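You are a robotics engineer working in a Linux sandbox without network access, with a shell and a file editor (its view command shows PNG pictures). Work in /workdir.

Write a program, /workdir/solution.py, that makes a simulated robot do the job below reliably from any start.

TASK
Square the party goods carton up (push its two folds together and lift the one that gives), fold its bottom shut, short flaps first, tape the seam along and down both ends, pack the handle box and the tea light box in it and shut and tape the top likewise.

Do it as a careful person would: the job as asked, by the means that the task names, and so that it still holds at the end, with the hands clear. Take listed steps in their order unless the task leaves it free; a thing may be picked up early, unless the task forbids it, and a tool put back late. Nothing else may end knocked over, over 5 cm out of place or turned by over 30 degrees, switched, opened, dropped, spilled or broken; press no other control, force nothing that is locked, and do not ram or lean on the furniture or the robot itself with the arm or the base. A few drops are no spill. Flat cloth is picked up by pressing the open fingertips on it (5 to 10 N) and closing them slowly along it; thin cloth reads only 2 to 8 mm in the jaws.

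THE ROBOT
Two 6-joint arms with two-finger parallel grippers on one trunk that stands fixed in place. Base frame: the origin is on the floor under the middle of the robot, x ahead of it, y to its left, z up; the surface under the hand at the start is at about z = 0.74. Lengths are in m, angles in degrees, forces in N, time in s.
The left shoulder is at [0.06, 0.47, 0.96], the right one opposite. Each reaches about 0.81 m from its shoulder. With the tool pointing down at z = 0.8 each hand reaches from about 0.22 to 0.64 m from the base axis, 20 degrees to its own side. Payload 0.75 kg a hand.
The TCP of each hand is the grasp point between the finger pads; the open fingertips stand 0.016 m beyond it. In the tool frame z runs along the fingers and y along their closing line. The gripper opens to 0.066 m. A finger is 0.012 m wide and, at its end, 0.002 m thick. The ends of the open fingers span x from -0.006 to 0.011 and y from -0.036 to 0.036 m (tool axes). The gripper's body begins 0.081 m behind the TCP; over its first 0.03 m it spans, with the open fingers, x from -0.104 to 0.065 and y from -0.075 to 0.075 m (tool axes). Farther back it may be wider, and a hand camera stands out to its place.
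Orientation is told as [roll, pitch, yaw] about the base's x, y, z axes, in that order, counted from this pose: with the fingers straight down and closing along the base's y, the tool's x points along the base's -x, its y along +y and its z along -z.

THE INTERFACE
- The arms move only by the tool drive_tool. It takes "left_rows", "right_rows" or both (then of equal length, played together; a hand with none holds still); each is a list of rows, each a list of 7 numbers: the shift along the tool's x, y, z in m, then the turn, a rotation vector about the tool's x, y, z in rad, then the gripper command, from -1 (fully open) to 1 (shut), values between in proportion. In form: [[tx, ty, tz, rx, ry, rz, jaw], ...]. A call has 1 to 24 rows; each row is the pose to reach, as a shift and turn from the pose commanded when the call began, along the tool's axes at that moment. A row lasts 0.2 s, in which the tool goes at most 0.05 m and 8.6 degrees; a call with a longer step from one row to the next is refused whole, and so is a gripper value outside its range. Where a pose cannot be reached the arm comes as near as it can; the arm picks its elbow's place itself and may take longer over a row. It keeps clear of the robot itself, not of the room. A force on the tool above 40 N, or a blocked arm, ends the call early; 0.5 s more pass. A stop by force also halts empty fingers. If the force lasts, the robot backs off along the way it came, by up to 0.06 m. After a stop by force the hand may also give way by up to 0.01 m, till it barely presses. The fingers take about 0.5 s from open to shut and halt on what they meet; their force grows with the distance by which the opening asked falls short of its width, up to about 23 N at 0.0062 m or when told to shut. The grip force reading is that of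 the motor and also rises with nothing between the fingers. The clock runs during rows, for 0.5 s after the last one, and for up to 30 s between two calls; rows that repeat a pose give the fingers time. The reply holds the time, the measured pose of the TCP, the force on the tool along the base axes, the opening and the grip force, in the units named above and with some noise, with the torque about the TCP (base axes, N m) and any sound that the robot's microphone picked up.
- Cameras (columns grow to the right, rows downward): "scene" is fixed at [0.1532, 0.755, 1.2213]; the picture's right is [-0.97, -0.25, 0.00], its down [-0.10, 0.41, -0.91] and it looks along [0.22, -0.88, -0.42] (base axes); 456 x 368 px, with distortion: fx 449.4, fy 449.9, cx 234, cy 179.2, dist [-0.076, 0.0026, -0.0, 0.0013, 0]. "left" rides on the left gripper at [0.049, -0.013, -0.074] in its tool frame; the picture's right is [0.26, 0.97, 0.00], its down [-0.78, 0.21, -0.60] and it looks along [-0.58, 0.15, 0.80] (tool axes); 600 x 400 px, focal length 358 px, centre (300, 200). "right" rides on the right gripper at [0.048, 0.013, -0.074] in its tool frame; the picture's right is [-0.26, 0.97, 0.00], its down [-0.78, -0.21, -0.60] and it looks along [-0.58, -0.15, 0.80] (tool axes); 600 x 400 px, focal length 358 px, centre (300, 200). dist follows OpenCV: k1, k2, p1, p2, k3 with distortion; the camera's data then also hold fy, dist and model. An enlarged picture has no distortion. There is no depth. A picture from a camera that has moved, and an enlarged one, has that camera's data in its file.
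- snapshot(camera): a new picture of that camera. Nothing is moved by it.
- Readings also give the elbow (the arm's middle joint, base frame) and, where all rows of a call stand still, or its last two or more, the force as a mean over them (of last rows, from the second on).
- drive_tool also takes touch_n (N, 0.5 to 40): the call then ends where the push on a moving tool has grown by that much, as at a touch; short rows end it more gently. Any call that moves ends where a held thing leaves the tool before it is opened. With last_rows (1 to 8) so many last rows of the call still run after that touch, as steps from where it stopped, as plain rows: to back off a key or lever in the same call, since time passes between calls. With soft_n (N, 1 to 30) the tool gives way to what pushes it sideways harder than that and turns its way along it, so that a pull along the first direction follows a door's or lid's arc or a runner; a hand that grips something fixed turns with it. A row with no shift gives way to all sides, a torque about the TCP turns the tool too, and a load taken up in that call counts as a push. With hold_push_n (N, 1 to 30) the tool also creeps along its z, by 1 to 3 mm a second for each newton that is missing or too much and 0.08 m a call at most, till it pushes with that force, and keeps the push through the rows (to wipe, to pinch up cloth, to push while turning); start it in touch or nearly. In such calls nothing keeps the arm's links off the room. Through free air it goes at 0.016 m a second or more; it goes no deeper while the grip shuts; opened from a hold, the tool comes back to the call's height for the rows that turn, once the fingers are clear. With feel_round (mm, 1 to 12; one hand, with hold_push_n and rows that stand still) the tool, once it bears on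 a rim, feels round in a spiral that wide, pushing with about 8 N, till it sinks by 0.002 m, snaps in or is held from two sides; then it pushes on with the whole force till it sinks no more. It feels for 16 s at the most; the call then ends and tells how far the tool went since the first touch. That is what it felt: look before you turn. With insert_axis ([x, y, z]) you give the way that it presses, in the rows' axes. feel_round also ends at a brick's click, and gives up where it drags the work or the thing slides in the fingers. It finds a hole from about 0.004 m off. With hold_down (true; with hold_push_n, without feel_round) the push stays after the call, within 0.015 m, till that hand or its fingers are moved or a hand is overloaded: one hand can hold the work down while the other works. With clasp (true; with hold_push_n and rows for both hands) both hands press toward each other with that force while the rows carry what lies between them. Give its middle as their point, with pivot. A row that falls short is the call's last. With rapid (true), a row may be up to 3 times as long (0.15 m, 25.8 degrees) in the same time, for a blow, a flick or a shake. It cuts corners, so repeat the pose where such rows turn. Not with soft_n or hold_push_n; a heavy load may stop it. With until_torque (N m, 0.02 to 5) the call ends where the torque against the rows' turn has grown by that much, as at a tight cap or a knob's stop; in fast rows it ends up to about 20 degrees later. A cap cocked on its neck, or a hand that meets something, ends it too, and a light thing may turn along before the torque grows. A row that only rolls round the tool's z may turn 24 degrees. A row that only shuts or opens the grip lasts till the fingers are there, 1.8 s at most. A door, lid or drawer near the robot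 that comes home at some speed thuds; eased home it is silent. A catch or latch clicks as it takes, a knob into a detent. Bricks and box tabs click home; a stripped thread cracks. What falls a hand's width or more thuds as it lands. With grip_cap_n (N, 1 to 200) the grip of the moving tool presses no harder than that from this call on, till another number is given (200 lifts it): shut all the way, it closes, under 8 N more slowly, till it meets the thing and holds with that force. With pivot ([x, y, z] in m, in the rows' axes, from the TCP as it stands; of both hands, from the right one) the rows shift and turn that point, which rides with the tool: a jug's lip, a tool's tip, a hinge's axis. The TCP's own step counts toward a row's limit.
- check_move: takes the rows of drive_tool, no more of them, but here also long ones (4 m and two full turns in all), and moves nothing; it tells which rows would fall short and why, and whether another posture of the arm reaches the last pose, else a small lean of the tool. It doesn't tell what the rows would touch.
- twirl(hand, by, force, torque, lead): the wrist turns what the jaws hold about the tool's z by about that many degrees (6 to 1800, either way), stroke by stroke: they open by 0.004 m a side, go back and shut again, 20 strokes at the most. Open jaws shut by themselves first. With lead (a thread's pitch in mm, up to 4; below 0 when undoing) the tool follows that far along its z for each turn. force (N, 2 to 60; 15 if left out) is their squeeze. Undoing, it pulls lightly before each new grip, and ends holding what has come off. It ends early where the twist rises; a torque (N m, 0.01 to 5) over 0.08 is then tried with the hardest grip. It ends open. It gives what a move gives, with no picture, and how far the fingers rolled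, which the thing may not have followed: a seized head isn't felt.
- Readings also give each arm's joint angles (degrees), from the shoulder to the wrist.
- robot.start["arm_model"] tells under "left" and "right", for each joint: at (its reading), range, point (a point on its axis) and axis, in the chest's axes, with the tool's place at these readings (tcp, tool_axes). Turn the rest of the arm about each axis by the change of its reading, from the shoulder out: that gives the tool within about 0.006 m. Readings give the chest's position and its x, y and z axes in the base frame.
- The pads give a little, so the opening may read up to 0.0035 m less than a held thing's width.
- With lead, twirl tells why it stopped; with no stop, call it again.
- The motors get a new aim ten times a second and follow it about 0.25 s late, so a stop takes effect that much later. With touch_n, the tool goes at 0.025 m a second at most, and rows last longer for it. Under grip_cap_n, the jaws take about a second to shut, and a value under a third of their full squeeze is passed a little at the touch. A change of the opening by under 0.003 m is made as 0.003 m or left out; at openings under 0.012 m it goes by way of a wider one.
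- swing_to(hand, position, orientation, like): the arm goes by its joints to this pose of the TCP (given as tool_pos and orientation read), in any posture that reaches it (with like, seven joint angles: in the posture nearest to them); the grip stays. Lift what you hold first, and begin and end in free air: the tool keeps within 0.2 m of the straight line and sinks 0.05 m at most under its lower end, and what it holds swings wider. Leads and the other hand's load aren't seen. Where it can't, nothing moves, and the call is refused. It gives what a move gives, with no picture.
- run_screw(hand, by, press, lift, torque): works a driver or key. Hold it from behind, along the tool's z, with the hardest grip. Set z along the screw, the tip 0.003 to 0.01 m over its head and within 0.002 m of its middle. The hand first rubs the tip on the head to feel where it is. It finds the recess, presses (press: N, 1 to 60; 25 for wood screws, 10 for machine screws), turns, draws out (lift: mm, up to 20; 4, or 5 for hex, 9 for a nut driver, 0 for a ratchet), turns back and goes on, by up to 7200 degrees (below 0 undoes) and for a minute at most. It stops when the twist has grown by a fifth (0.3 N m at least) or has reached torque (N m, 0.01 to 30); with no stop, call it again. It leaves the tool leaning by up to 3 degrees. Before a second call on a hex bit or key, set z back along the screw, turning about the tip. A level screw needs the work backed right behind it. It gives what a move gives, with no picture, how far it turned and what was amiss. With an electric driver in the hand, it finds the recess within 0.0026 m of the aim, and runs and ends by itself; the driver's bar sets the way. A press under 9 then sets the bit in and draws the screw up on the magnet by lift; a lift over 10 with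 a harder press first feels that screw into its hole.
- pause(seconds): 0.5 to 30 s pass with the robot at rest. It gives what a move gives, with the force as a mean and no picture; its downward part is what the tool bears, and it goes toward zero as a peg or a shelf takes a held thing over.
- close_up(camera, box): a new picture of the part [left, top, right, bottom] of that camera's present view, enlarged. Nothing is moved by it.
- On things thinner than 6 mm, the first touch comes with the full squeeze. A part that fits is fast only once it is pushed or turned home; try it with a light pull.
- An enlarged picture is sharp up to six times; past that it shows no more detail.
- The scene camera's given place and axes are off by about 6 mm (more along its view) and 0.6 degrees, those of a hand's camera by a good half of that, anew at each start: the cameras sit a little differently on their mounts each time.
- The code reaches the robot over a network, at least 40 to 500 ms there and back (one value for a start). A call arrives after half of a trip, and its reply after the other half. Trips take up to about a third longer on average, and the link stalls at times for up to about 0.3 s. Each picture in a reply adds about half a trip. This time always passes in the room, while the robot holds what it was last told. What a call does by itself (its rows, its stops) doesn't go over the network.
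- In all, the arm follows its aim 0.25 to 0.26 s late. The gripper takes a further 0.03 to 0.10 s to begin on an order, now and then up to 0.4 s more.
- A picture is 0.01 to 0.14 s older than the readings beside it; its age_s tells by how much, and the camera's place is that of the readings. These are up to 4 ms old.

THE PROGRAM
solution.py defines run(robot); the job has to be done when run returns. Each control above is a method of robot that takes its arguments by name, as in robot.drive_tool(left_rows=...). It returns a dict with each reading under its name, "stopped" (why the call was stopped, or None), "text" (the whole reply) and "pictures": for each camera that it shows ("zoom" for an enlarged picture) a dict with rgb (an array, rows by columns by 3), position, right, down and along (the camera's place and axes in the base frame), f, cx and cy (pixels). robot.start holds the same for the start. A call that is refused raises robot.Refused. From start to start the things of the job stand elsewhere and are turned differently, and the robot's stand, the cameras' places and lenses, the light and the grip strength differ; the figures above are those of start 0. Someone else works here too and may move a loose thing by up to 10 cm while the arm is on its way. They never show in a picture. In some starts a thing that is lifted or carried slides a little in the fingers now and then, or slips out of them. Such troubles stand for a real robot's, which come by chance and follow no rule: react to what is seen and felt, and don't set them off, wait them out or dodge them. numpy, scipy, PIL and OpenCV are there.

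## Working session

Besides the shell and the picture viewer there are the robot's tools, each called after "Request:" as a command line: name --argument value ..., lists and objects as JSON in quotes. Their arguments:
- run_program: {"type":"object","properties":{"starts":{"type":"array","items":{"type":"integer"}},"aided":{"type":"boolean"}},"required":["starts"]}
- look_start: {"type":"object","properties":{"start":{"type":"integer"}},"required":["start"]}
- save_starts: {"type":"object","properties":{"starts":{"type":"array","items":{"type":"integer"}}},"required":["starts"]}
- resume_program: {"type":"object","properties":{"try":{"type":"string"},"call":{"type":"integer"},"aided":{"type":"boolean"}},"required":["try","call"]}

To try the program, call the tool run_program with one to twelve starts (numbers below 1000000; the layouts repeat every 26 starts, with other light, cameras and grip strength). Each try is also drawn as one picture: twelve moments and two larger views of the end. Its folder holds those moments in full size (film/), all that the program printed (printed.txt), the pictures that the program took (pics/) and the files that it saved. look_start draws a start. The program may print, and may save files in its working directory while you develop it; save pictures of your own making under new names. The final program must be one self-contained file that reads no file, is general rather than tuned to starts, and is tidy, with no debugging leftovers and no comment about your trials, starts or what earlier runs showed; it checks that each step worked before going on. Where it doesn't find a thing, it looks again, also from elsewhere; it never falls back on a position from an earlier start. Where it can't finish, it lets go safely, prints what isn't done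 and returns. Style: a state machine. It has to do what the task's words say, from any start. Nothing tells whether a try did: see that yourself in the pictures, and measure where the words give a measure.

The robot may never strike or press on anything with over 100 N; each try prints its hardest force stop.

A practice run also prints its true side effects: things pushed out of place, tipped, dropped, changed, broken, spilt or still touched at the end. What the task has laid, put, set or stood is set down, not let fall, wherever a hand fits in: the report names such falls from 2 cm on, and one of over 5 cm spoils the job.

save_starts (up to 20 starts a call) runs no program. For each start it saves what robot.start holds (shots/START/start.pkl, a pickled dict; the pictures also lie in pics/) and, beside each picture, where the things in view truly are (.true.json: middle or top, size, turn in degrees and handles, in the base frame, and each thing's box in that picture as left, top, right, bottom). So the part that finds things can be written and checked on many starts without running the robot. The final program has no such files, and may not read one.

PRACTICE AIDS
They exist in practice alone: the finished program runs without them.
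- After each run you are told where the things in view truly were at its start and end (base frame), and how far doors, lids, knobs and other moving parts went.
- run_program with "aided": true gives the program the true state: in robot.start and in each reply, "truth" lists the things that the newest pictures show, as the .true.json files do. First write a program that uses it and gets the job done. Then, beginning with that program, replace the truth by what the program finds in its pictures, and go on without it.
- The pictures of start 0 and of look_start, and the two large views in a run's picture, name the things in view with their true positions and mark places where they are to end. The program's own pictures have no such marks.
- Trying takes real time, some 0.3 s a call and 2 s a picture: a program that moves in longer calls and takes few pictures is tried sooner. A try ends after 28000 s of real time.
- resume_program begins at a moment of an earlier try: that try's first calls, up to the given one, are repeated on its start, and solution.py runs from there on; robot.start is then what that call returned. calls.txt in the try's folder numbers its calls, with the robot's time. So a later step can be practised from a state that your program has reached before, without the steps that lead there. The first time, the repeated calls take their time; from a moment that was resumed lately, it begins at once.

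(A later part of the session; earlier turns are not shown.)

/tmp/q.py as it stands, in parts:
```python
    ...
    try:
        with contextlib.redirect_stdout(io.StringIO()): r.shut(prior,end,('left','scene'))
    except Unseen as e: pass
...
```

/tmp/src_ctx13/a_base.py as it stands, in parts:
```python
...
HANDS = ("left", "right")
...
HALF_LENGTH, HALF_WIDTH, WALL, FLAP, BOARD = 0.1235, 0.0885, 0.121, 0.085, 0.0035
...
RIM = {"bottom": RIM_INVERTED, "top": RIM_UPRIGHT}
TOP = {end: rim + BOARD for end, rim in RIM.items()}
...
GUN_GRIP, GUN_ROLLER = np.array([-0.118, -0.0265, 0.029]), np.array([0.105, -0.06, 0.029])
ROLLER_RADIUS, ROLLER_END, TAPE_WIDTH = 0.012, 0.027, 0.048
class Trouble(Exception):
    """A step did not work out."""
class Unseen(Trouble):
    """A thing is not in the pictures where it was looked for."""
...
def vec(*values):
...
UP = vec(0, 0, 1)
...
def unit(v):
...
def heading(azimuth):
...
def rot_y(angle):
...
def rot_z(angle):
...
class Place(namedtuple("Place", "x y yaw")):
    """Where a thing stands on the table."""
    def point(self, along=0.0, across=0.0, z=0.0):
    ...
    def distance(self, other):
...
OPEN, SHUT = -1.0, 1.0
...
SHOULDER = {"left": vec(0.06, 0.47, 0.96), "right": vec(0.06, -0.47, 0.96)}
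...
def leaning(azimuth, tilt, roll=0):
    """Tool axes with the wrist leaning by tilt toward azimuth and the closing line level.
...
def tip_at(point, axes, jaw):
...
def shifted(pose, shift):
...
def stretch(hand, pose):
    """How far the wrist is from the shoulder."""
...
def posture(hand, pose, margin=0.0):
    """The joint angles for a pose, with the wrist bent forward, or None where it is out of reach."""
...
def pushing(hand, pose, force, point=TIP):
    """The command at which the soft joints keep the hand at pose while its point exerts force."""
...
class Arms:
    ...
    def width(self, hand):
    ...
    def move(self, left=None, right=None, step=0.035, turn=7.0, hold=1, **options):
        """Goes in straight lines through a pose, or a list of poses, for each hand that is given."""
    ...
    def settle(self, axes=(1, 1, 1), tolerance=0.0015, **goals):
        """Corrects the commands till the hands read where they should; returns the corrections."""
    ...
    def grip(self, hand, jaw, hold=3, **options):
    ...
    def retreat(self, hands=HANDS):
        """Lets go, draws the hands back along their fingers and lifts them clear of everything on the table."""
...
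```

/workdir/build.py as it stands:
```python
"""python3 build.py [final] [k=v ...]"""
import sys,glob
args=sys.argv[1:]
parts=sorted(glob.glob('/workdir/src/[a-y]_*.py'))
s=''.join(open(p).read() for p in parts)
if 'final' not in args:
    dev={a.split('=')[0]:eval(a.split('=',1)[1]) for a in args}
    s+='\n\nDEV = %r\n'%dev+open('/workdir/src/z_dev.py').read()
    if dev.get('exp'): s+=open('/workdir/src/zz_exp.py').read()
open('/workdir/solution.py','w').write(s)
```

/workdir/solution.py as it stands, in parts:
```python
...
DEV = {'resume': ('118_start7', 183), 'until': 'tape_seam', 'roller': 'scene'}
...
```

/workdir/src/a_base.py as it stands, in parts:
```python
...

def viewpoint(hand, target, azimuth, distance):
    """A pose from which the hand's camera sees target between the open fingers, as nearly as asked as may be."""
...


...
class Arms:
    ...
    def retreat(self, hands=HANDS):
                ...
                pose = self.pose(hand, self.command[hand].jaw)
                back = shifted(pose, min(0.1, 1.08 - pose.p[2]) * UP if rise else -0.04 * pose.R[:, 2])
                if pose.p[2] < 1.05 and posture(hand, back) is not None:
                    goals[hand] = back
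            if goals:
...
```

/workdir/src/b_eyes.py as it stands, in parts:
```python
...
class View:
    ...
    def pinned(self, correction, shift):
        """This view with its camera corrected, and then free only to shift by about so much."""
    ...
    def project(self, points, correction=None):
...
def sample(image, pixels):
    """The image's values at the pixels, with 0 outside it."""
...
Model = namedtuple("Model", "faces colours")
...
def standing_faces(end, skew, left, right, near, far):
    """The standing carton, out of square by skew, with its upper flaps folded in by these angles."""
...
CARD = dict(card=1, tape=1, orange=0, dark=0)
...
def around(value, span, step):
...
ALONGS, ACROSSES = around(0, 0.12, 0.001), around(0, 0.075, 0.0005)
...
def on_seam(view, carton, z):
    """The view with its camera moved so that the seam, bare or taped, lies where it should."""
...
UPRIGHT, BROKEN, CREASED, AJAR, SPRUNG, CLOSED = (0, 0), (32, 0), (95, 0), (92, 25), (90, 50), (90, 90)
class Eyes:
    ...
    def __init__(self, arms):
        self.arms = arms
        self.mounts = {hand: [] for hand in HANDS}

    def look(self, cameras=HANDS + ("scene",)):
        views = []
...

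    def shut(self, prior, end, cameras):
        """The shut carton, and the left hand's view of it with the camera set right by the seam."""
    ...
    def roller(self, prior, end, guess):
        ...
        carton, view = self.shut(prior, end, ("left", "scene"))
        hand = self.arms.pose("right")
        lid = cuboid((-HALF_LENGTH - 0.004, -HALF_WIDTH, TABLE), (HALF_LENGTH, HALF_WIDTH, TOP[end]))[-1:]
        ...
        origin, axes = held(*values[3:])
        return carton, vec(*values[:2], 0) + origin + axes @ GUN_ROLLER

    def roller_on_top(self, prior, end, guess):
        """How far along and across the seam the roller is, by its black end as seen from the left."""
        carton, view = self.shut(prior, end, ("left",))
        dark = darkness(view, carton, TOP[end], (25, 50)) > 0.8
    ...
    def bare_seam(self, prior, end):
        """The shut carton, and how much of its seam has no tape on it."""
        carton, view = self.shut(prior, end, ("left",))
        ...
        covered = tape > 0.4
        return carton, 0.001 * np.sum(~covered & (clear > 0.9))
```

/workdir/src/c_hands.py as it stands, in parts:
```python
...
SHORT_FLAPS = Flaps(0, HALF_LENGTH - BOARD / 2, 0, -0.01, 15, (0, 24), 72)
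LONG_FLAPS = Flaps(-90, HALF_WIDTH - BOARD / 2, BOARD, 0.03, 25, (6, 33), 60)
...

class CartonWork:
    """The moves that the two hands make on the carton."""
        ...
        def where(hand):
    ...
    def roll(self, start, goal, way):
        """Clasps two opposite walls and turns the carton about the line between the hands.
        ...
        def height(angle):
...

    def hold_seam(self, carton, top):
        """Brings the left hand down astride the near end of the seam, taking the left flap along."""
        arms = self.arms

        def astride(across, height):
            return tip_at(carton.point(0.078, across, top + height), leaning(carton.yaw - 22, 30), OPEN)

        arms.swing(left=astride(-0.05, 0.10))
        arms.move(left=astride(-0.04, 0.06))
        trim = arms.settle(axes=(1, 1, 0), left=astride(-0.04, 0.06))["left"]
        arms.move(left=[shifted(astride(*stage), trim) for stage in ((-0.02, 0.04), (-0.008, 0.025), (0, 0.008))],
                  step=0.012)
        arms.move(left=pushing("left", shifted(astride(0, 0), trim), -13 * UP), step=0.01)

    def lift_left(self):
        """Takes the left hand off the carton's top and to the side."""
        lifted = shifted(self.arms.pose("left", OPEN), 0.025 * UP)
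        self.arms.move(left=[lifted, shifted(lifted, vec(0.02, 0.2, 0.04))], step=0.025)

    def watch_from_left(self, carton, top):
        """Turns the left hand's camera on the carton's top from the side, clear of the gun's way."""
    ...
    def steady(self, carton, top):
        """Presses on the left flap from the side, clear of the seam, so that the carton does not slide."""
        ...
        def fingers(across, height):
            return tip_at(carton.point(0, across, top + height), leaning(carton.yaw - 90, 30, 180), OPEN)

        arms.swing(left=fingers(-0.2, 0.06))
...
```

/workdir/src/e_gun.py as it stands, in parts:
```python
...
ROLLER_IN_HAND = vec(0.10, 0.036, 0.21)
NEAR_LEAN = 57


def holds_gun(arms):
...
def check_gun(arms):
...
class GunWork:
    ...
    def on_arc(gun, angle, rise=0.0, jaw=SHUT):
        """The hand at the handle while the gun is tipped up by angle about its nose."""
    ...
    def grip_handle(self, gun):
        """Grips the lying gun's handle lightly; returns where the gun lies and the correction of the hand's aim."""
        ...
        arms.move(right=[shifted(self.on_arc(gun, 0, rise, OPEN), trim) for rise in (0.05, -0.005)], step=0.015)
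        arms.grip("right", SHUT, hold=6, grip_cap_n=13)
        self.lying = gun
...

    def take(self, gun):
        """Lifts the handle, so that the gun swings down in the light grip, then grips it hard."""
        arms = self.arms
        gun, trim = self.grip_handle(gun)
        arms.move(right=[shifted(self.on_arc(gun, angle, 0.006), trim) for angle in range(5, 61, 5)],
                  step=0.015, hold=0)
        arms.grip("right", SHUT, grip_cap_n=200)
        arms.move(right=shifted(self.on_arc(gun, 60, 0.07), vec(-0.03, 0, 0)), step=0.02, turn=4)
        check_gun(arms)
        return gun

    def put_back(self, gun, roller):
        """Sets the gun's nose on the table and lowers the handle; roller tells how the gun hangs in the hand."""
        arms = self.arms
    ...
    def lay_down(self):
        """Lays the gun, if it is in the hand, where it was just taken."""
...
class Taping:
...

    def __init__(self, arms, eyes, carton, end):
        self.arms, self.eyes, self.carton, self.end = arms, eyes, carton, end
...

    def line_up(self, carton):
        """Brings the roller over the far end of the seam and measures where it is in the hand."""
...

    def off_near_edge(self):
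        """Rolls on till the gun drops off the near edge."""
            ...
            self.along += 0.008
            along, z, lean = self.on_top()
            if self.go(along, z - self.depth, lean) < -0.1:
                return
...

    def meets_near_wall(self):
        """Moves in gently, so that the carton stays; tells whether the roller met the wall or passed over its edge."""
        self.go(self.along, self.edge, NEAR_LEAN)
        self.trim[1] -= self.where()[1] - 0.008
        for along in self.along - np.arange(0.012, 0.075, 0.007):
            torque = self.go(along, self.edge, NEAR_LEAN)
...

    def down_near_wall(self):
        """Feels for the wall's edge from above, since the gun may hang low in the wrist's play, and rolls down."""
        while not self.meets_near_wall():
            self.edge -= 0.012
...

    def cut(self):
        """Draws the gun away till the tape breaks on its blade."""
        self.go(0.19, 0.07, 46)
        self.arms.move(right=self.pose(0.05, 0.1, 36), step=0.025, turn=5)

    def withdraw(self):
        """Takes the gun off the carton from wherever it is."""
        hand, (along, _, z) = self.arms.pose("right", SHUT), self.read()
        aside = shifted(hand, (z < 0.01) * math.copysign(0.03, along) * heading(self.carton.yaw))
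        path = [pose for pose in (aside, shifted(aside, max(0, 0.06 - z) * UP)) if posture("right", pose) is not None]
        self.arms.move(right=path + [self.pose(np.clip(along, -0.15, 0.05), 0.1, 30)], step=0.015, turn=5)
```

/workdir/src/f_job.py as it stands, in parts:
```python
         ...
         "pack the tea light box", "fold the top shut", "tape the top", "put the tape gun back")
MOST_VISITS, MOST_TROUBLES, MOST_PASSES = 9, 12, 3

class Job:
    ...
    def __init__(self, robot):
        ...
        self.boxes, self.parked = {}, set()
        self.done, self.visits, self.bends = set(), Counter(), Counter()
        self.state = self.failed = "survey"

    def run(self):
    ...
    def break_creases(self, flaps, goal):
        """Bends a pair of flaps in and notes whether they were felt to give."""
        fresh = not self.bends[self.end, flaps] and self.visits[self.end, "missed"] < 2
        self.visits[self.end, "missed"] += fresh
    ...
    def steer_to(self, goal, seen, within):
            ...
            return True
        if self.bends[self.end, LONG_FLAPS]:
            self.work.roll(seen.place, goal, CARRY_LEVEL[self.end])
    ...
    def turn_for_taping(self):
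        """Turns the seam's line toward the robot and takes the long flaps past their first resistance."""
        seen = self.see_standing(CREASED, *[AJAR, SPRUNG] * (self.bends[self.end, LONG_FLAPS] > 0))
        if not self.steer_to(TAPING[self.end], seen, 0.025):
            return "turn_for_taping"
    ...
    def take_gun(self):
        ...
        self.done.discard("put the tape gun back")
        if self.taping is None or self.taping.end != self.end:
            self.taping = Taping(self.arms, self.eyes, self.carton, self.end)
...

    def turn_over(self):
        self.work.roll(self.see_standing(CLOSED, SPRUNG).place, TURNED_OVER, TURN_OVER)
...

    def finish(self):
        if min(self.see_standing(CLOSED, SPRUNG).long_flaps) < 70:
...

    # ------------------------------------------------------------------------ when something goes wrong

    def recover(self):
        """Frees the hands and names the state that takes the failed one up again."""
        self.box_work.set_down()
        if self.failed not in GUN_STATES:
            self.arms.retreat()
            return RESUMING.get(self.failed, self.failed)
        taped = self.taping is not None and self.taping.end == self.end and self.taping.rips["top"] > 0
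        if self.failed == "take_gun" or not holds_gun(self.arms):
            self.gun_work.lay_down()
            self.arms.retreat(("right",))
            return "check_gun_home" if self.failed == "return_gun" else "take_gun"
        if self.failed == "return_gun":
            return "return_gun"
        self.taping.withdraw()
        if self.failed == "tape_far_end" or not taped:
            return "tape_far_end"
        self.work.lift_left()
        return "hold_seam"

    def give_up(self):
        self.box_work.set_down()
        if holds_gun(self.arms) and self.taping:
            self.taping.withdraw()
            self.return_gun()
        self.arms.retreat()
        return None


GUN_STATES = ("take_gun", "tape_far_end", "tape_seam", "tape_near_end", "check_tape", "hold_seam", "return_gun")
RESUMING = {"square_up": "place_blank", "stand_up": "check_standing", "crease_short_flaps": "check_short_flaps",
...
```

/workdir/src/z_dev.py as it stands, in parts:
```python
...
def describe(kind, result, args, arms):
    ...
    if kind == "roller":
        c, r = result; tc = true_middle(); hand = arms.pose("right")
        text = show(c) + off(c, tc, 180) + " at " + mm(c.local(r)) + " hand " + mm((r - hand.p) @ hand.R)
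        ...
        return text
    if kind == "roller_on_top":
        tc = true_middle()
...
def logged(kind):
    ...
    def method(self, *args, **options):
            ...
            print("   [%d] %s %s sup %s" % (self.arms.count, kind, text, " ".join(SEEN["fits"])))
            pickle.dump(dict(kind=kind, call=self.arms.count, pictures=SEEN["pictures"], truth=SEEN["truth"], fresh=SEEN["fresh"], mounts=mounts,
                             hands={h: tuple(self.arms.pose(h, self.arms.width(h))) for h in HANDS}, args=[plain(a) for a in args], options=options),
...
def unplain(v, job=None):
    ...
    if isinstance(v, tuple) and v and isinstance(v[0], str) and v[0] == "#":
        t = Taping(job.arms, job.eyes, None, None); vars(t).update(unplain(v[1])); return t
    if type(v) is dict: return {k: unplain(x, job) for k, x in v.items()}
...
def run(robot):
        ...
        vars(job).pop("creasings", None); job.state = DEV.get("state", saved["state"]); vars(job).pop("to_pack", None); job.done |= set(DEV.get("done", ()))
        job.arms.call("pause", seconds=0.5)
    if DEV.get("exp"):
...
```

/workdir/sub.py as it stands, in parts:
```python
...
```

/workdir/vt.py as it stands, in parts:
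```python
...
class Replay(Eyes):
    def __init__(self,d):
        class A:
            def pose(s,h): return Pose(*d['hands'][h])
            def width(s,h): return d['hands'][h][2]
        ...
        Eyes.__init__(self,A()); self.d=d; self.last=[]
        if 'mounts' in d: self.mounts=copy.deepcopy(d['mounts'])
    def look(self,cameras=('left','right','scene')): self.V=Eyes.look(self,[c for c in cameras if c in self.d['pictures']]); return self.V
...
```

```bash
cd /workdir; cp -r src /tmp/src_ctx16; cat > /tmp/e2.py <<'EOF'
from sub import *
# ---- base
sub('a','''def viewpoint(''','''def drawn_in(hand, pose):
    """The pose, brought level toward the shoulder as far as is needed to reach it."""
    toward = unit((SHOULDER[hand] - pose.p) * (1, 1, 0))
    poses = [shifted(pose, distance * toward) for distance in np.arange(0, 0.15, 0.005)]
    return next((near for near in poses if stretch(hand, near) < 0.598), poses[-1])


def viewpoint(''')
sub('a','''                back = shifted(pose, min(0.1, 1.08 - pose.p[2]) * UP if rise else -0.04 * pose.R[:, 2])
''','''                back = shifted(pose, min(0.1, 1.08 - pose.p[2]) * UP if rise else -0.04 * pose.R[:, 2])
                back = drawn_in(hand, back)
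''')
# ---- eyes
sub('b','''        self.mounts = {hand: [] for hand in HANDS}
''','''        self.mounts = {hand: [] for hand in HANDS}
        self.astride = None
''')
between('b','    def shut(','        hand = self.arms.pose("right")','''    def shut(self, prior, end, slack):
        """The shut carton, and the left hand's view of it with the camera set right by the seam."""
        model, views = Model(lambda: standing_faces(end, 0, 90, 90, 90, 90), CARD), self.look(("left",))
        found = self.locate("carton", model, views, [vec(*prior)], slack, least=0.3)
        carton = Place(*found.values)
        return carton, on_seam(views[0].pinned(found.corrections[0], 1e-4), carton, TOP[end])

    def roller(self, prior, end, guess):
        """The held gun's roller, as the left hand sees it from astride the seam."""
        carton, view = self.shut(prior, end, (1e-4, 1e-4, 0.1))
        self.astride = view.position, view.axes
''')
sub('b','''        return carton, vec(*values[:2], 0) + origin + axes @ GUN_ROLLER
''','''        return vec(*values[:2], 0) + origin + axes @ GUN_ROLLER

    def roller_ahead(self, carton, end, along):
        """How far across the seam the roller is, by the tape over it as seen from astride the seam."""
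        (view,) = self.look(("left",))
        view.position, view.axes = self.astride
        grid = np.stack(np.meshgrid([along], ACROSSES, TOP[end] + around(0.024, 0.006, 0.002)), axis=-1)[:, 0]
        tape = sample(view.shares["tape"] + view.shares["orange"],
                      view.project(carton.point() + grid @ rot_z(carton.yaw).T)).mean(axis=1)
        band = 3 * ndimage.uniform_filter1d(tape, 96) - 2 * ndimage.uniform_filter1d(tape, 144)
        print("      band %.2f" % band.max())
        if band.max() < 0.5:
            raise Unseen("the roller is not seen")
        return vec(along, ACROSSES[band > band.max() - 0.05].mean())
''')
sub('b','''self.shut(prior, end, ("left",))''','''self.shut(prior, end, (0.012, 0.012, 2))''')
sub('b','''        """The shut carton, and how much of its seam has no tape on it."""''','''        """How much of the shut carton's seam has no tape on it."""''')
sub('b','''        return carton, 0.001 * np.sum(~covered''','''        return 0.001 * np.sum(~covered''')
# ---- hands
between('c','    def hold_seam(','    def watch_from_left','''    def hold_seam(self, carton, top):
        """Brings the left hand down astride the near end of the seam, taking the left flap along."""
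        arms = self.arms

        def astride(across, height):
            return leant_in(carton.point(0.078, across, top + height), carton.yaw - 22, 30, 0)

        arms.swing(left=astride(-0.05, 0.10))
        arms.move(left=astride(-0.04, 0.06))
        trim = arms.settle(axes=(1, 1, 0), left=astride(-0.04, 0.06))["left"]
        arms.move(left=[shifted(astride(*stage), trim) for stage in ((-0.02, 0.04), (-0.008, 0.025), (0, 0.008))],
                  step=0.012)
        arms.move(left=pushing("left", shifted(astride(0, 0), trim), -17 * UP), step=0.01)

    def lift_left(self):
        """Takes the left hand off the carton's top and to the side."""
        lifted = drawn_in("left", shifted(self.arms.pose("left", OPEN), 0.025 * UP))
        self.arms.move(left=[lifted, shifted(lifted, vec(0.02, 0.2, 0.04))], step=0.025)

''')
sub('c','''            return tip_at(carton.point(0, across, top + height), leaning(carton.yaw - 90, 30, 180), OPEN)
''','''            return leant_in(carton.point(0, across, top + height), carton.yaw - 90, 30, 180)
''')
sub('c','''class CartonWork:''','''def leant_in(point, azimuth, tilt, roll):
    """The open left hand with its tips at point, tilted further than asked where its reach needs that."""
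    poses = [tip_at(point, leaning(azimuth, tilt + more, roll), OPEN) for more in range(20)]
    return next((pose for pose in poses if stretch("left", pose) < 0.593), poses[-1])


class CartonWork:''')
# ---- gun
between('e','''    def __init__(self, arms, eyes, carton, end):''','    def pose(','''    def __init__(self, arms, eyes, carton, end, rips):
        self.arms, self.eyes, self.carton, self.end, self.rips = arms, eyes, carton, end, rips
        self.roller, self.trim, self.drift = ROLLER_IN_HAND, np.zeros(3), np.zeros(2)
        self.along = self.first = self.depth = self.edge = 0.0
        self.part, self.misses = "far", 0

''')
between('e','    def line_up(','    def off_near_edge','''    def line_up(self):
        """Brings the roller over the far end of the seam and measures where it is in the hand."""
        arms, hover = self.arms, vec(-0.165, 0, 0.032)
        arms.move(right=self.pose(-0.15, 0.06, 25), step=0.025, turn=5)
        for swing in (0, 12, -12, 0, 24, -24):
            arms.move(right=self.pose(hover[0], hover[2], 15), step=0.015, hold=2)
            check_gun(arms)
            hand, lag, before = arms.pose("right"), hover + self.trim - self.read(), self.roller
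            try:
                seen = self.eyes.roller(self.carton, self.end, self.roller)
            except Unseen:
                self.roller, self.trim = rot_y(swing) @ ROLLER_IN_HAND, 0.01 * UP
                continue
            self.roller, self.trim = (seen - hand.p) @ hand.R, lag * (0.5, 1, 0.5)
            if np.linalg.norm(self.roller - before) < 0.012:
                return
        raise Trouble("the roller is not found over the seam")

    def watch(self, find):
        """Learns from the left hand's picture how far the roller has drifted from the readings."""
        try:
            seen = find(self.carton, self.end, self.where()[0])
        except Unseen:
            self.misses += 1
            if self.misses > 2:
                raise
            return
        self.drift, self.misses = self.drift + np.clip(seen - self.where(), (-0.012, -0.03), (0.012, 0.03)), 0
        if abs(self.drift[1]) > 0.05:
            raise Trouble("the gun has slipped in the hand")

    def wall(self, part, roll):
        """Rolls over a wall, and again to either side till the tape was heard to stick there."""
        self.part = part
        for shift in (0, 0.011, -0.011, 0.022, -0.022):
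            roll(shift)
            if self.rips[part] >= 3 or (self.rips[part] == 2 and shift < 0):
                break

    def up_far_wall(self, shift):
        """Rolls up the wall and on till the roller is felt to pass its edge, which tells the top's height.

        Down the wall the gun has to hang plumb, or its plate is in the way. The wrist has play, so the
        roller only presses once the hand aims well into the carton, and then the arm gives sideways.
        """
        wall = -HALF_LENGTH - ROLLER_RADIUS
        self.go(wall - 0.03, 0.025, 11)
        self.go(wall - 0.02, -0.054, 3)
        self.watch(self.eyes.roller_ahead)
        free, self.along = self.trim[1] + shift - self.where()[1], wall + 0.034
        self.trim[1] = free - 0.013
        for z, lean in ((-0.054, -5), (-0.038, -3), (-0.022, 0), (-0.009, 3)):
            for _ in range(4):
                torque = self.go(self.along, z, lean)
                self.watch(lambda carton, end, _: self.eyes.roller_ahead(carton, end, wall) * (0, 1) + self.where() * (1, 0))
                off = self.where()[1] - shift
                self.trim[1] -= np.clip(0.8 * off, -0.012, 0.012)
                self.along = min(self.along + np.clip(0.012 * (0.8 - torque), -0.008, 0.008), wall + 0.08)
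                if torque > 0.45 and abs(off) < 0.008:
                    break
        for z in np.arange(0.001, 0.045, 0.007):
            if self.go(self.along, z, 6 + 200 * z) < 0.2 and self.along - self.read()[0] < 0.014:
                self.trim[1:] = free - shift, self.trim[2] + z - ROLLER_RADIUS
                return
        raise Trouble("the roller does not pass the far wall's edge")

    def over_far_edge(self):
        """Tapes the first of the seam, as far as the left hand leaves room."""
        self.part, self.depth = "top", 0.004
        self.first = self.along = self.along - 0.018
        self.go(self.along, ROLLER_RADIUS + 0.002, 12)
        self.watch(self.eyes.roller_ahead)
        self.set_down(self.along)
        self.roll_till(lambda: self.along > self.first + 0.06, self.eyes.roller_ahead)
        self.drift[0] = -0.018

    def on_top(self):
        lean = float(np.interp(self.along, (-0.08, -0.04, 0.1), (17, 19, NEAR_LEAN)))
        return self.along, ROLLER_RADIUS - 0.02 - 0.0008 * (lean - 19) - self.depth, lean

    def set_down(self, along):
        """Lifts the roller, which does not shift sideways while it presses, and sets it down on the seam."""
        self.along, off = along, self.where()[1]
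        lean = self.on_top()[2]
        self.go(along, ROLLER_RADIUS + 0.008, lean)
        self.trim[1] -= off
        self.go(along, ROLLER_RADIUS + 0.006, lean)
        self.go(along + 0.012, ROLLER_RADIUS - 0.008, lean)
        self.along += 0.028

    def roll_till(self, arrived, find=None):
        """Rolls along the top, with the torque showing a firm press and the roller on the seam."""
        for _ in range(24):
            torque = self.go(*self.on_top())
            self.depth = min(self.depth + np.clip(0.012 * (0.9 - torque), -0.008, 0.008), 0.035)
            if find:
                self.watch(find)
            if self.along - self.read()[0] > 0.036:
                self.first += 0.012
                self.set_down(max(self.first, self.along - 0.03))
            elif abs(self.where()[1]) > 0.01:
                self.set_down(max(self.first, self.along - 0.05))
            else:
                self.trim[1] -= 0.5 * self.where()[1]
                if torque > 0.45 and arrived():
                    return
                self.along += 0.017 * (torque > 0.45)
        raise Trouble("the roller does not get along the seam")

    def roll_to(self, goal, find=None):
        self.along += 0.017
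        self.roll_till(lambda: self.where()[0] > goal, find)

''')
sub('e','''            along, z, lean = self.on_top()
            if self.go(along, z - self.depth, lean) < -0.1:''','''            if self.go(*self.on_top()) < -0.1:''')
sub('e','''    def meets_near_wall(self):''','''    def meets_near_wall(self, shift):''')
sub('e','''self.where()[1] - 0.008
        for along in self.along - np.arange(0.012, 0.075, 0.007):''','''self.where()[1] - 0.008 - shift
        for along in self.along - np.arange(0.012, 0.095, 0.007):''')
sub('e','''    def down_near_wall(self):''','''    def down_near_wall(self, shift):''')
sub('e','''self.meets_near_wall():''','''self.meets_near_wall(shift):''')
between('e','    def cut(',None,'''    def cut(self):
        """Draws the gun away till the tape breaks on its blade."""
        self.go(0.19, 0.07, 46)
        self.arms.move(right=self.pose(0.05, 0.1, 36), step=0.025, turn=5)

    def withdraw(self):
        """Takes the gun off the carton from wherever it is."""
        hand, (along, _, z) = self.arms.pose("right", SHUT), self.read()
        aside = shifted(hand, (z < 0.01) * math.copysign(0.03, along) * heading(self.carton.yaw))
        path = [drawn_in("right", pose) for pose in (aside, shifted(aside, max(0, 0.07 - z) * UP))]
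        self.arms.move(right=[pose for pose in path if posture("right", pose) is not None] + [SKEWED], step=0.015, turn=5)
''')
# ---- job
sub('f','''        self.done, self.visits, self.bends = set(), Counter(), Counter()
''','''        self.done, self.visits, self.bends = set(), Counter(), Counter()
        self.rips = {end: Counter() for end in RIM}
''')
between('f','''        if self.taping is None or self.taping.end != self.end:''','    def turn_over','''        self.taping = Taping(self.arms, self.eyes, self.carton, self.end, self.rips[self.end])
        self.gun_work.carry_out()
        return "tape_far_end"

    def tape_far_end(self):
        """Tapes up the far wall and on to the seam, till the tape holds the flaps for the left hand."""
        taping = self.taping
        taping.line_up()
        taping.wall("far", taping.up_far_wall)
        taping.over_far_edge()
        if not taping.rips["top"]:
            raise Trouble("the tape has not stuck on the seam")
        return "tape_seam"

    def tape_seam(self):
        self.work.lift_left()
        self.work.watch_from_left(self.carton, TOP[self.end])
        self.taping.watch(self.eyes.roller_on_top)
        self.taping.roll_to(0.025, self.eyes.roller_on_top)
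        self.work.steady(self.carton, TOP[self.end])
        self.taping.roll_to(0.085)
        return "tape_near_end"

    def tape_near_end(self):
        self.taping.off_near_edge()
        self.taping.wall("near", self.taping.down_near_wall)
        self.taping.cut()
        self.work.lift_left()
        return "return_gun"

    def return_gun(self):
        self.gun_work.carry_back()
        self.gun_work.put_back(self.gun_home, self.taping.roller)
        self.gun = self.gun_home
        return "check_gun_home"

    def check_gun_home(self):
        gun = self.see_gun()
        if gun.distance(self.gun_home) < 0.04 and abs(gun.yaw - self.gun_home.yaw) < 22:
            self.done.add("put the tape gun back")
        elif self.visited("check_gun_home") < MOST_PASSES + self.visited("check_tape"):
            self.gun_work.slide(gun, self.gun_home)
            return "check_gun_home"
        return "check_tape"

    def check_tape(self):
        """The flaps have to lie flat, the seam has to look taped, and the tape must have been heard on both walls."""
        rips, flat = self.rips[self.end], min(self.see_standing(CLOSED, SPRUNG).long_flaps) > 70
        print("rips", dict(rips))
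        if flat and min(rips["far"], rips["near"]) >= 2:
            self.work.watch_from_left(self.carton, TOP[self.end])
            if self.eyes.bare_seam(self.carton, self.end) < 0.008:
                self.done.add(f"tape the {self.end}")
        if not flat:
            self.done.discard(f"fold the {self.end} shut")
        if f"tape the {self.end}" not in self.done and self.visited("check_tape") < MOST_PASSES:
            return "turn_for_taping"
        return "turn_over" if flat and self.end == "bottom" else None

    # ------------------------------------------------------------------------ packing

''')
between('f','    def finish(self):','GUN_STATES = ','''    # ------------------------------------------------------------------------ when something goes wrong

    def free_hands(self):
        """Sets down what the hands hold, but for a gun that is already over the carton, and lifts them clear."""
        self.box_work.set_down()
        if self.failed == "take_gun":
            self.gun_work.lay_down()
        if not holds_gun(self.arms):
            self.arms.retreat(("right",) if self.failed == "take_gun" else HANDS)
        elif self.failed != "return_gun":
            self.taping.withdraw()
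            self.arms.retreat(("left",))

    def recover(self):
        """Frees the hands and names the state that takes the failed one up again."""
        self.free_hands()
        if self.failed in GUN_STATES:
            return "return_gun" if holds_gun(self.arms) else "check_gun_home"
        return RESUMING.get(self.failed, self.failed)

    def give_up(self):
        self.free_hands()
        if self.failed in GUN_STATES and holds_gun(self.arms):
            self.return_gun()
        self.arms.retreat()
        return None


''')
sub('f','''GUN_STATES = ("take_gun", "tape_far_end", "tape_seam", "tape_near_end", "check_tape", "hold_seam", "return_gun")''','''GUN_STATES = ("tape_far_end", "tape_seam", "tape_near_end", "return_gun")''')
sub('f','''MOST_VISITS, MOST_TROUBLES, MOST_PASSES = 9, 12, 3''','''MOST_VISITS, MOST_TROUBLES, MOST_PASSES = 14, 12, 4''')
sub('f','''*[AJAR, SPRUNG] * (self.bends[self.end, LONG_FLAPS] > 0))''','''*[AJAR, SPRUNG] * (self.bends[self.end, LONG_FLAPS] > 0),
                                 *[CLOSED] * bool(self.rips[self.end]))''')
sub('f','''if not self.steer_to(TAPING[self.end], seen, 0.025):''','''if not self.steer_to(TAPING[self.end], seen, 0.04 if self.rips[self.end] else 0.025):''')
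sub('f','''        if not holds_gun(self.arms):
            self.arms.retreat(''','''        if self.failed not in GUN_STATES or not holds_gun(self.arms):
            self.arms.retreat(''')
# ---- dev
sub('z','''        c, r = result; tc''','''        c, r = args[0], result; tc''')
sub('z','''    if kind == "roller_on_top":''','''    if kind in ("roller_on_top", "roller_ahead"):''')
sub('z','''mounts=mounts,''','''mounts=mounts, astride=self.astride,''')
sub('z','''Taping(job.arms, job.eyes, None, None)''','''Taping(job.arms, job.eyes, None, None, None)''')
sub('z','''        job.arms.call("pause", seconds=0.5)''','''        if job.taping: job.rips[job.taping.end] = job.taping.rips
        for k in ("short", "long"):
            for e in RIM:
                if job.bends[e, k]: job.bends[e, dict(short=SHORT_FLAPS, long=LONG_FLAPS)[k]] = 4
        job.arms.call("pause", seconds=0.5)''')
sub('f','self.bends[self.end, flaps]','self.bends[self.end, flaps.wall]')
sub('f','self.bends[self.end, LONG_FLAPS]','self.bends[self.end, LONG_FLAPS.wall]')
sub('z','long=LONG_FLAPS)[k]]','long=LONG_FLAPS)[k].wall]')
EOF
python3 /tmp/e2.py; sed -i "s/        if 'mounts' in d: self.mounts=copy.deepcopy(d\['mounts'\])/&\n        self.astride=d.get('astride')/" vt.py
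sed -i "s/r.shut(prior,end,('left','scene'))/r.shut(prior,end,(1e-4,1e-4,0.1))/" /tmp/q.py; python3 /tmp/q.py
```

```text
113_start0/look_209_roller bottom sup 0.59 rot(cam) [ 1.1 -0.3 -1.8] sh [ 1. -0.  4.] cam [166. -11.  55.] dC [-0.  0. -0.]
113_start14/look_221_roller bottom sup 0.81 rot(cam) [ 1.4  4.1 -1.5] sh [ 5.  9. -1.] cam [157. -13.  54.] dC [-0. -0.  0.]
113_start14/look_491_roller top sup 0.75 rot(cam) [ 0.1  6.6 -0.9] sh [-1.  4.  1.] cam [149.  -3.  50.] dC [ 0. -0. -0.]
113_start19/look_153_roller bottom sup 0.69 rot(cam) [ 3.6  0.3 -2.9] sh [-1.  4. -4.] cam [154. -17.  67.] dC [ 0. -0.  0.]
113_start19/look_455_roller top sup 0.49 rot(cam) [4.4 4.3 0.1] sh [-2.  4.  4.] cam [156. -11.  62.] dC [ 0. -0. -0.]
118_start1/look_218_roller bottom sup 0.61 rot(cam) [-2.8 -4.9 -3.2] sh [-2. -6.  8.] cam [163. -23.  47.] dC [ 0.  0. -0.]
118_start13/look_208_roller bottom sup 0.63 rot(cam) [-3.8 -2.7  1. ] sh [ 1. -1.  4.] cam [164. -19.  55.] dC [-0.  0.  0.]
118_start2/look_229_roller bottom sup 0.69 rot(cam) [ 0.4 -0.5  3.6] sh [ 4.  6. -2.] cam [162. -16.  60.] dC [-0. -0.  0.]
118_start21/look_243_roller bottom sup 0.56 rot(cam) [-3.1  0.1  0.5] sh [ 3.  3. -4.] cam [158. -38.  62.] dC [-0. -0.  0.]
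118_start22/look_238_roller bottom sup 0.54 rot(cam) [ 1.  -0.5 -6.8] sh [-2. 10.  0.] cam [156. -42.  54.] dC [ 0. -0.  0.]
118_start7/look_187_roller bottom sup 0.75 rot(cam) [ 2.   2.2 -2.9] sh [-1.  8.  0.] cam [149. -37.  57.] dC [ 0. -0.  0.]
```

View /workdir/view/a.png

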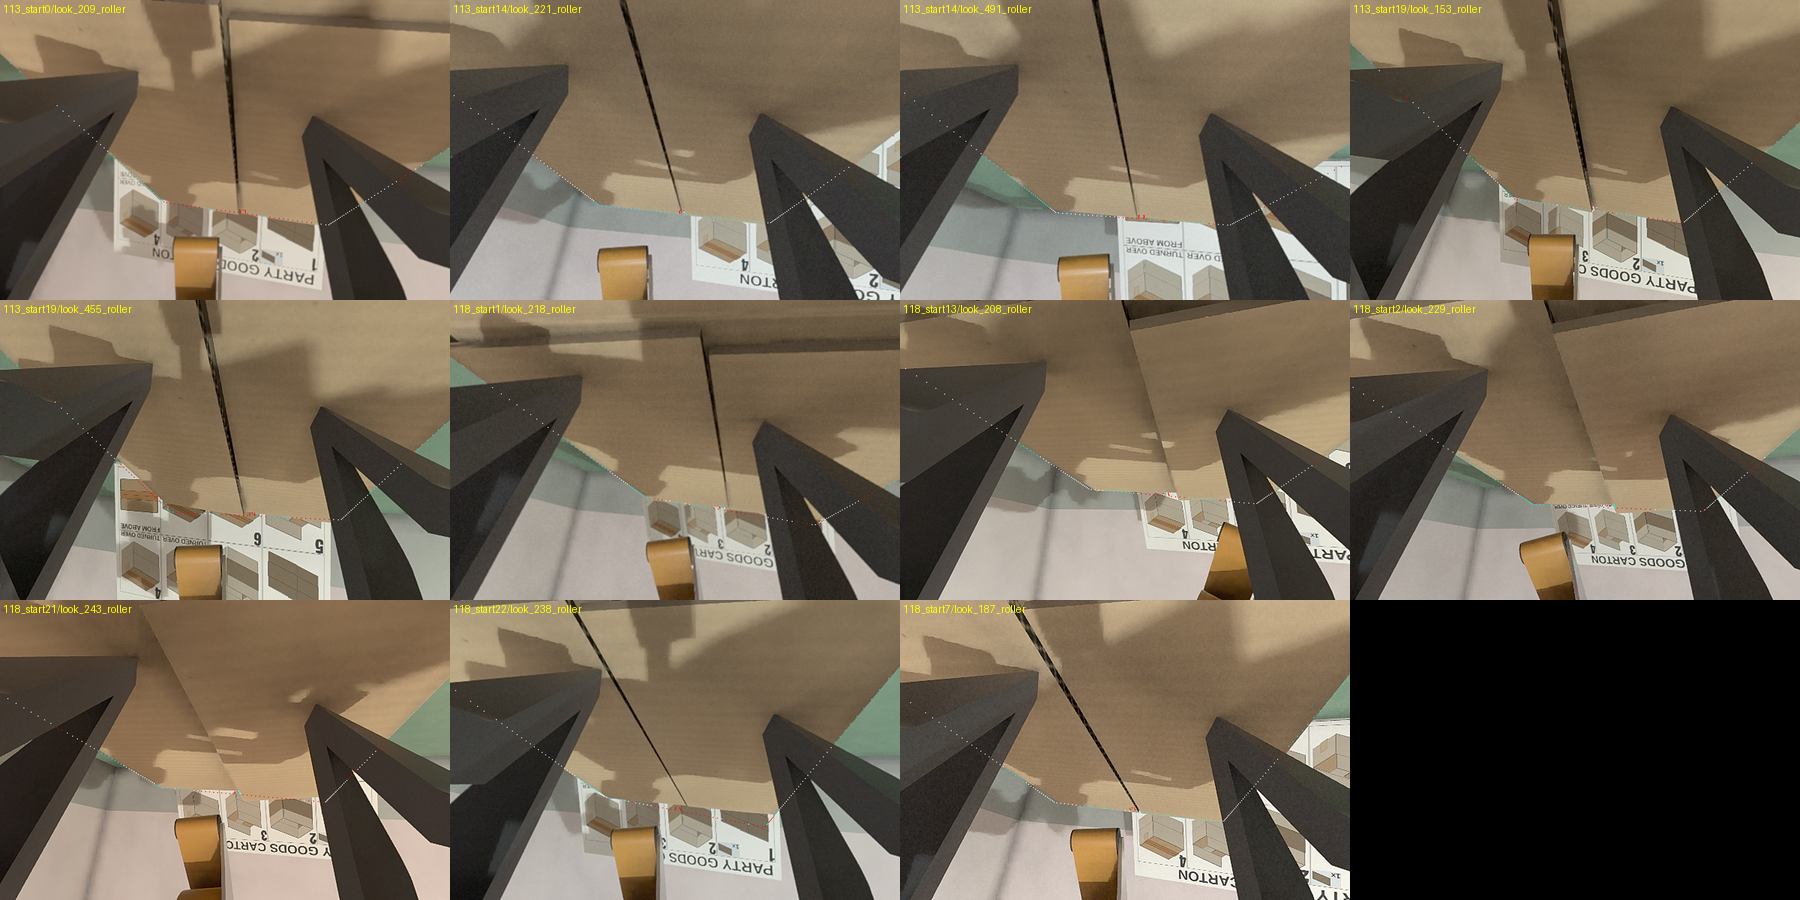

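```bash
cd /workdir; python3 build.py "resume=('118_start7',183)" "until='turn_over'" troubles=2 && python3 -m pyflakes solution.py 2>/dev/null | head; python3 -c "import ast;ast.parse(open('solution.py').read())"
```

```text
(no output)
```

Request:
resume_program --try "118_start7" --call 183 --aided true

```text
start 7: the program ran to its end; ended at 677 s after 223 calls; force stops 0; side effects: none; picture: runs/120_start7/film.png
truly, at the start (base frame, m): party goods carton middle [0.387, -0.025, 0.742], turned -90.0 degrees; handle box middle [0.359, 0.245, 0.759], turned -70.0 degrees; party goods carton inside top [0.332, -0.025, 0.828], turned -90.0 degrees; tea light box middle [0.573, 0.256, 0.758], turned 177.0 degrees; party goods carton left bottom flap middle [0.287, 0.011, 0.749], turned to 0.0 degrees (shut 90.0, open 0.0); party goods carton front bottom flap middle [0.283, -0.025, 0.742], turned to 0.0 degrees (shut 90.0, open 0.0); party goods carton back bottom flap middle [0.282, -0.194, 0.752], turned to 0.0 degrees (shut 90.0, open 0.0); party goods carton left wall middle [0.387, 0.01, 0.749], turned to 2.0 degrees (shut 90.0, open 0.0); party goods carton back wall middle [0.386, -0.195, 0.752], turned to 178.0 degrees (shut 90.0, open 0.0); party goods carton left top flap middle [0.487, 0.009, 0.749], turned to 0.0 degrees (shut 90.0, open 0.0); party goods carton front top flap middle [0.491, -0.026, 0.742], turned to 0.0 degrees (shut 90.0, open 0.0); party goods carton back top flap middle [0.49, -0.196, 0.752], turned to 0.0 degrees (shut 90.0, open 0.0)
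truly, at the end (base frame, m): party goods carton middle [0.343, -0.227, 0.886], turned -11.0 degrees; handle box middle [0.369, 0.281, 0.759], turned 4.0 degrees; party goods carton inside top [0.36, -0.142, 0.941], turned -11.0 degrees; tea light box middle [0.573, 0.256, 0.758], turned 177.0 degrees; party goods carton back bottom flap middle [0.375, -0.101, 0.947], turned to 90.3 degrees (shut 90.0, open 0.0); party goods carton back wall middle [0.383, -0.058, 0.886], turned to 92.3 degrees (shut 90.0, open 0.0); party goods carton right bottom flap middle [0.44, -0.157, 0.943], turned to 90.7 degrees (shut 90.0, open 0.0); party goods carton left bottom flap middle [0.286, -0.129, 0.943], turned to 90.2 degrees (shut 90.0, open 0.0); party goods carton front bottom flap middle [0.351, -0.185, 0.947], turned to 90.0 degrees (shut 90.0, open 0.0); party goods carton right wall middle [0.482, -0.167, 0.886], turned to 87.7 degrees (shut 90.0, open 0.0); party goods carton left wall middle [0.244, -0.119, 0.886], turned to 87.7 degrees (shut 90.0, open 0.0); party goods carton back top flap middle [0.383, -0.06, 0.783], turned to 1.6 degrees (shut 90.0, open 0.0); party goods carton right top flap middle [0.482, -0.167, 0.787], turned to -0.0 degrees (shut 90.0, open 0.0)
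truly, parts that move: party goods carton left bottom flap turns from 90 (shut) to 0 (open) degrees: 0 at the start, 0 to 90.3 on the way, 90.2 at the end; party goods carton front bottom flap turns from 90 (shut) to 0 (open) degrees: 0 at the start, 0 to 90.3 on the way, 90 at the end; party goods carton back bottom flap turns from 90 (shut) to 0 (open) degrees: 0 at the start, 0 to 90.3 on the way, 90.3 at the end; party goods carton left wall turns from 90 (shut) to 0 (open) degrees: 2 at the start, 2 to 87.8 on the way, 87.7 at the end; party goods carton back wall turns from 90 (shut) to 0 (open) degrees: 178 at the start, 92.2 to 178 on the way, 92.3 at the end; party goods carton left top flap turns from 90 (shut) to 0 (open) degrees: 0 at the start, 0 to 0 on the way, 0 at the end; party goods carton front top flap turns from 90 (shut) to 0 (open) degrees: 0 at the start, 0 to 5.1 on the way, 5.1 at the end; party goods carton back top flap turns from 90 (shut) to 0 (open) degrees: 0 at the start, -5.3 to 1.8 on the way, 1.6 at the end
tape_seam: the gun has slipped in the hand
rips {'far': 5, 'top': 4}
rips {'far': 8, 'top': 15, 'near': 3}
END bottom turn_over ['pack the handle box', 'pack the tea light box', 'fold the top shut', 'tape the top']
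```

```bash
cd /workdir; cat > /tmp/tl.py <<'EOF'
import sys,re,glob
d=glob.glob('/workdir/runs/'+sys.argv[1]+'*')[0]
a,b=(int(x) for x in sys.argv[2:4]) if len(sys.argv)>2 else (0,99999)
rows=[]
looks={}
band=''
for l in open(d+'/log.txt'):
    if l.strip().startswith('band'): band=l.split()[1]
    m=re.match(r'\s+\[(\d+)\] (roller\w*) (.*?) sup(.*)',l)
    if m:
        if m[2]=='roller': rows.append((int(m[1]),'  LINE '+m[3][m[3].find(' at'):]+m[4]))
        else: looks[int(m[1])]=' | '+m[2][7]+m[3].replace(' true ',' t')+(' b'+band if m[2][7]=='a' else '')
    m=re.match(r'== \[(\d+)\] (.*)',l)
    if m: rows.append((int(m[1])+.5,'== '+m[2]))
for l in open(d+'/tape.txt'):
    n=int(l[1:l.index(']')]); t=re.sub(r'est \((-?\d+) (-?\d+)\) ',r'y\2',l.strip()).replace('side ','s').replace('read ','r').replace('  ',' ')
    rows.append((n,t+looks.pop(n+1,'')))
rows+=[(n,'  '+t) for n,t in looks.items()]
for n,t in sorted(rows):
    if a<=n<=b: print(t)
EOF
python3 /tmp/tl.py 120_start7 0 270
```

```text
== bottom tape_far_end t=323
  LINE  at (-157 52 988) hand (142 31 177) err (-15 7 0) 0.71 0.94
  LINE  at (-163 -0 968) hand (139 32 178) err (-14 2 -1) 0.75 0.91
[190] (-166 25 11) s-3 r(-164 1 27) y1 T-0.03 w21.8
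[191] (-156 -54 3) s-3 r(-153 -2 -48) y-2 T0.01 w21.8 | a(-153 -2) t(-138 -6) b1.36
[193] (-102 -54 -5) s-13 r(-127 3 -50) y2 T1.19 w23.1 rip | a(-136 -1) t(-137 -3) b1.26
[195] (-106 -38 -3) s-13 r(-127 2 -39) y-1 T0.69 w23.1 rip | a(-136 -6) t(-135 -4) b1.16
[197] (-105 -22 0) s-8 r(-127 5 -29) y-3 T0.56 w23.1 | a(-136 -2) t(-139 2) b1.29
[199] (-102 -9 3) s-7 r(-127 8 -13) y1 T0.67 w23.1 rip | a(-136 3) t(-138 4) b1.45
[201] (-100 1 6) s-9 r(-120 2 2) y-3 T0.51 w23.1 rip
[202] (-100 8 8) s-9 r(-103 -6 9) y-11 T-0.04 w21.6 rip
[203] (-118 14 12) s-0 r(-117 -1 10) y-6 T-0.28 w21.8 | a(-117 10) t(-106 6) b1.58
[205] (-118 20 17) s-0 r(-117 1 12) y11 T-0.27 w21.8
[206] (-118 18 17) s-10 r(-113 -5 14) y6 T-0.36 w21.8
[207] (-106 4 17) s-10 r(-114 -10 12) y0 T0.09 w21.8 rip
[208] (-90 -10 17) s-10 r(-102 -13 8) y-3 T0.42 w22.2 | a(-102 3) t(-102 -1) b1.00
[210] (-90 -16 17) s-12 r(-101 -18 7) y-1 T0.38 w22.2 | a(-101 3) t(-100 -3) b0.93
[212] (-90 -22 17) s-13 r(-101 -20 3) y1 T0.48 w22.9 | a(-101 -1) t(-111 -3) b1.01
[214] (-73 -28 17) s-13 r(-98 -18 1) y1 T1.07 w23.3 | a(-98 -1) t(-109 -0) b1.32
[216] (-56 -26 18) s-12 r(-78 -16 -2) y1 T1.01 w24.2 rip | a(-78 6) t(-96 1) b1.22
== bottom tape_seam t=355
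   | o(-94 15) t(-94 4)
[221] (-39 -26 19) s-15 r(-62 -19 -2) y13 T1.03 w24.2 | o(-80 15) t(-81 3)
[223] (-89 20 17) s-15 r(-85 -12 17) y23 T-0.10 w21.8
[224] (-89 18 17) s-30 r(-87 -25 15) y10 T-0.16 w21.8
[225] (-77 4 17) s-30 r(-85 -29 12) y5 T0.13 w21.8 rip
[226] (-61 -23 18) s-30 r(-73 -37 2) y-3 T0.58 w23.3 rip | o(-83 3) t(-85 -2)
[228] (-44 -28 19) s-32 r(-65 -38 -1) y3 T0.95 w24.0 | o(-82 7) t(-82 -3)
[230] (-27 -30 22) s-36 r(-41 -38 -14) y7 T0.62 w25.3 | o(-79 34) t(-70 11)
== bottom recover t=377
== bottom return_gun t=391
== bottom check_gun_home t=414
== bottom check_tape t=419
== bottom turn_for_taping t=426
== bottom fold_long_flaps t=429
== bottom take_gun t=457
```

```bash
cd /workdir; cat build.py; cat > src/zz_exp.py <<'EOF'


def experiment(job):
    arms, work = job.arms, job.gun_work
    home = job.see_gun()
    def state():
        SEEN["fresh"] = []; arms.call("snapshot", camera="right"); hand = arms.pose("right")
        g = SEEN["truth"]["blue tape gun"]; h = vec(*g["handles"][0]); d = (true_roller(hand) - h) @ hand.R
        r = (true_roller(hand) - hand.p) @ hand.R
        return "skew %.0f roller %s w%.1f" % (math.degrees(math.atan2(d[0], d[2])), mm(r), arms.width("right") * 1e3)
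    for cap, back in DEV["exp"]:
        globals().update(LIGHT_GRIP=cap, BACK=back)
        try:
            gun = work.take(job.see_gun())
            print("cap", cap, back, state())
            work.put_back(home, ROLLER_IN_HAND)
        except Trouble as t:
            print("cap", cap, t); work.lay_down(); arms.retreat(("right",))
EOF
cat > /tmp/e3.py <<'EOF'
from sub import *
sub('e','grip_cap_n=13','grip_cap_n=LIGHT_GRIP')
sub('e','NEAR_LEAN = 57\n','NEAR_LEAN = 57\nLIGHT_GRIP, BACK = 9, 45\n')
between('e','    def take(','    def put_back','''    def take(self, gun):
        """Lifts the handle till the gun has swung down in the light grip, and lowers it a little to set the angle."""
        arms = self.arms
        gun, trim = self.grip_handle(gun)
        path = [self.on_arc(gun, angle, 0.006) for angle in range(5, 61, 5)]
        path += [self.on_arc(gun, angle, 0.006)._replace(R=path[-1].R) for angle in range(55, BACK - 1, -5)]
        arms.move(right=[shifted(pose, trim) for pose in path], step=0.015, hold=0)
        arms.grip("right", SHUT, grip_cap_n=200)
        arms.move(right=shifted(self.on_arc(gun, 60, 0.07), vec(-0.03, 0, 0)), step=0.02, turn=4)
        check_gun(arms)
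        return gun

''')
EOF
python3 /tmp/e3.py; python3 build.py "exp=((9,60),(9,45),(7,45))"
```

```text
"""python3 build.py [final] [k=v ...]"""
import sys,glob
args=sys.argv[1:]
parts=sorted(glob.glob('/workdir/src/[a-y]_*.py'))
s=''.join(open(p).read() for p in parts)
if 'final' not in args:
    dev={a.split('=')[0]:eval(a.split('=',1)[1]) for a in args}
    s+='\n\nDEV = %r\n'%dev+open('/workdir/src/z_dev.py').read()
    if dev.get('exp'): s+=open('/workdir/src/zz_exp.py').read()
open('/workdir/solution.py','w').write(s)
```

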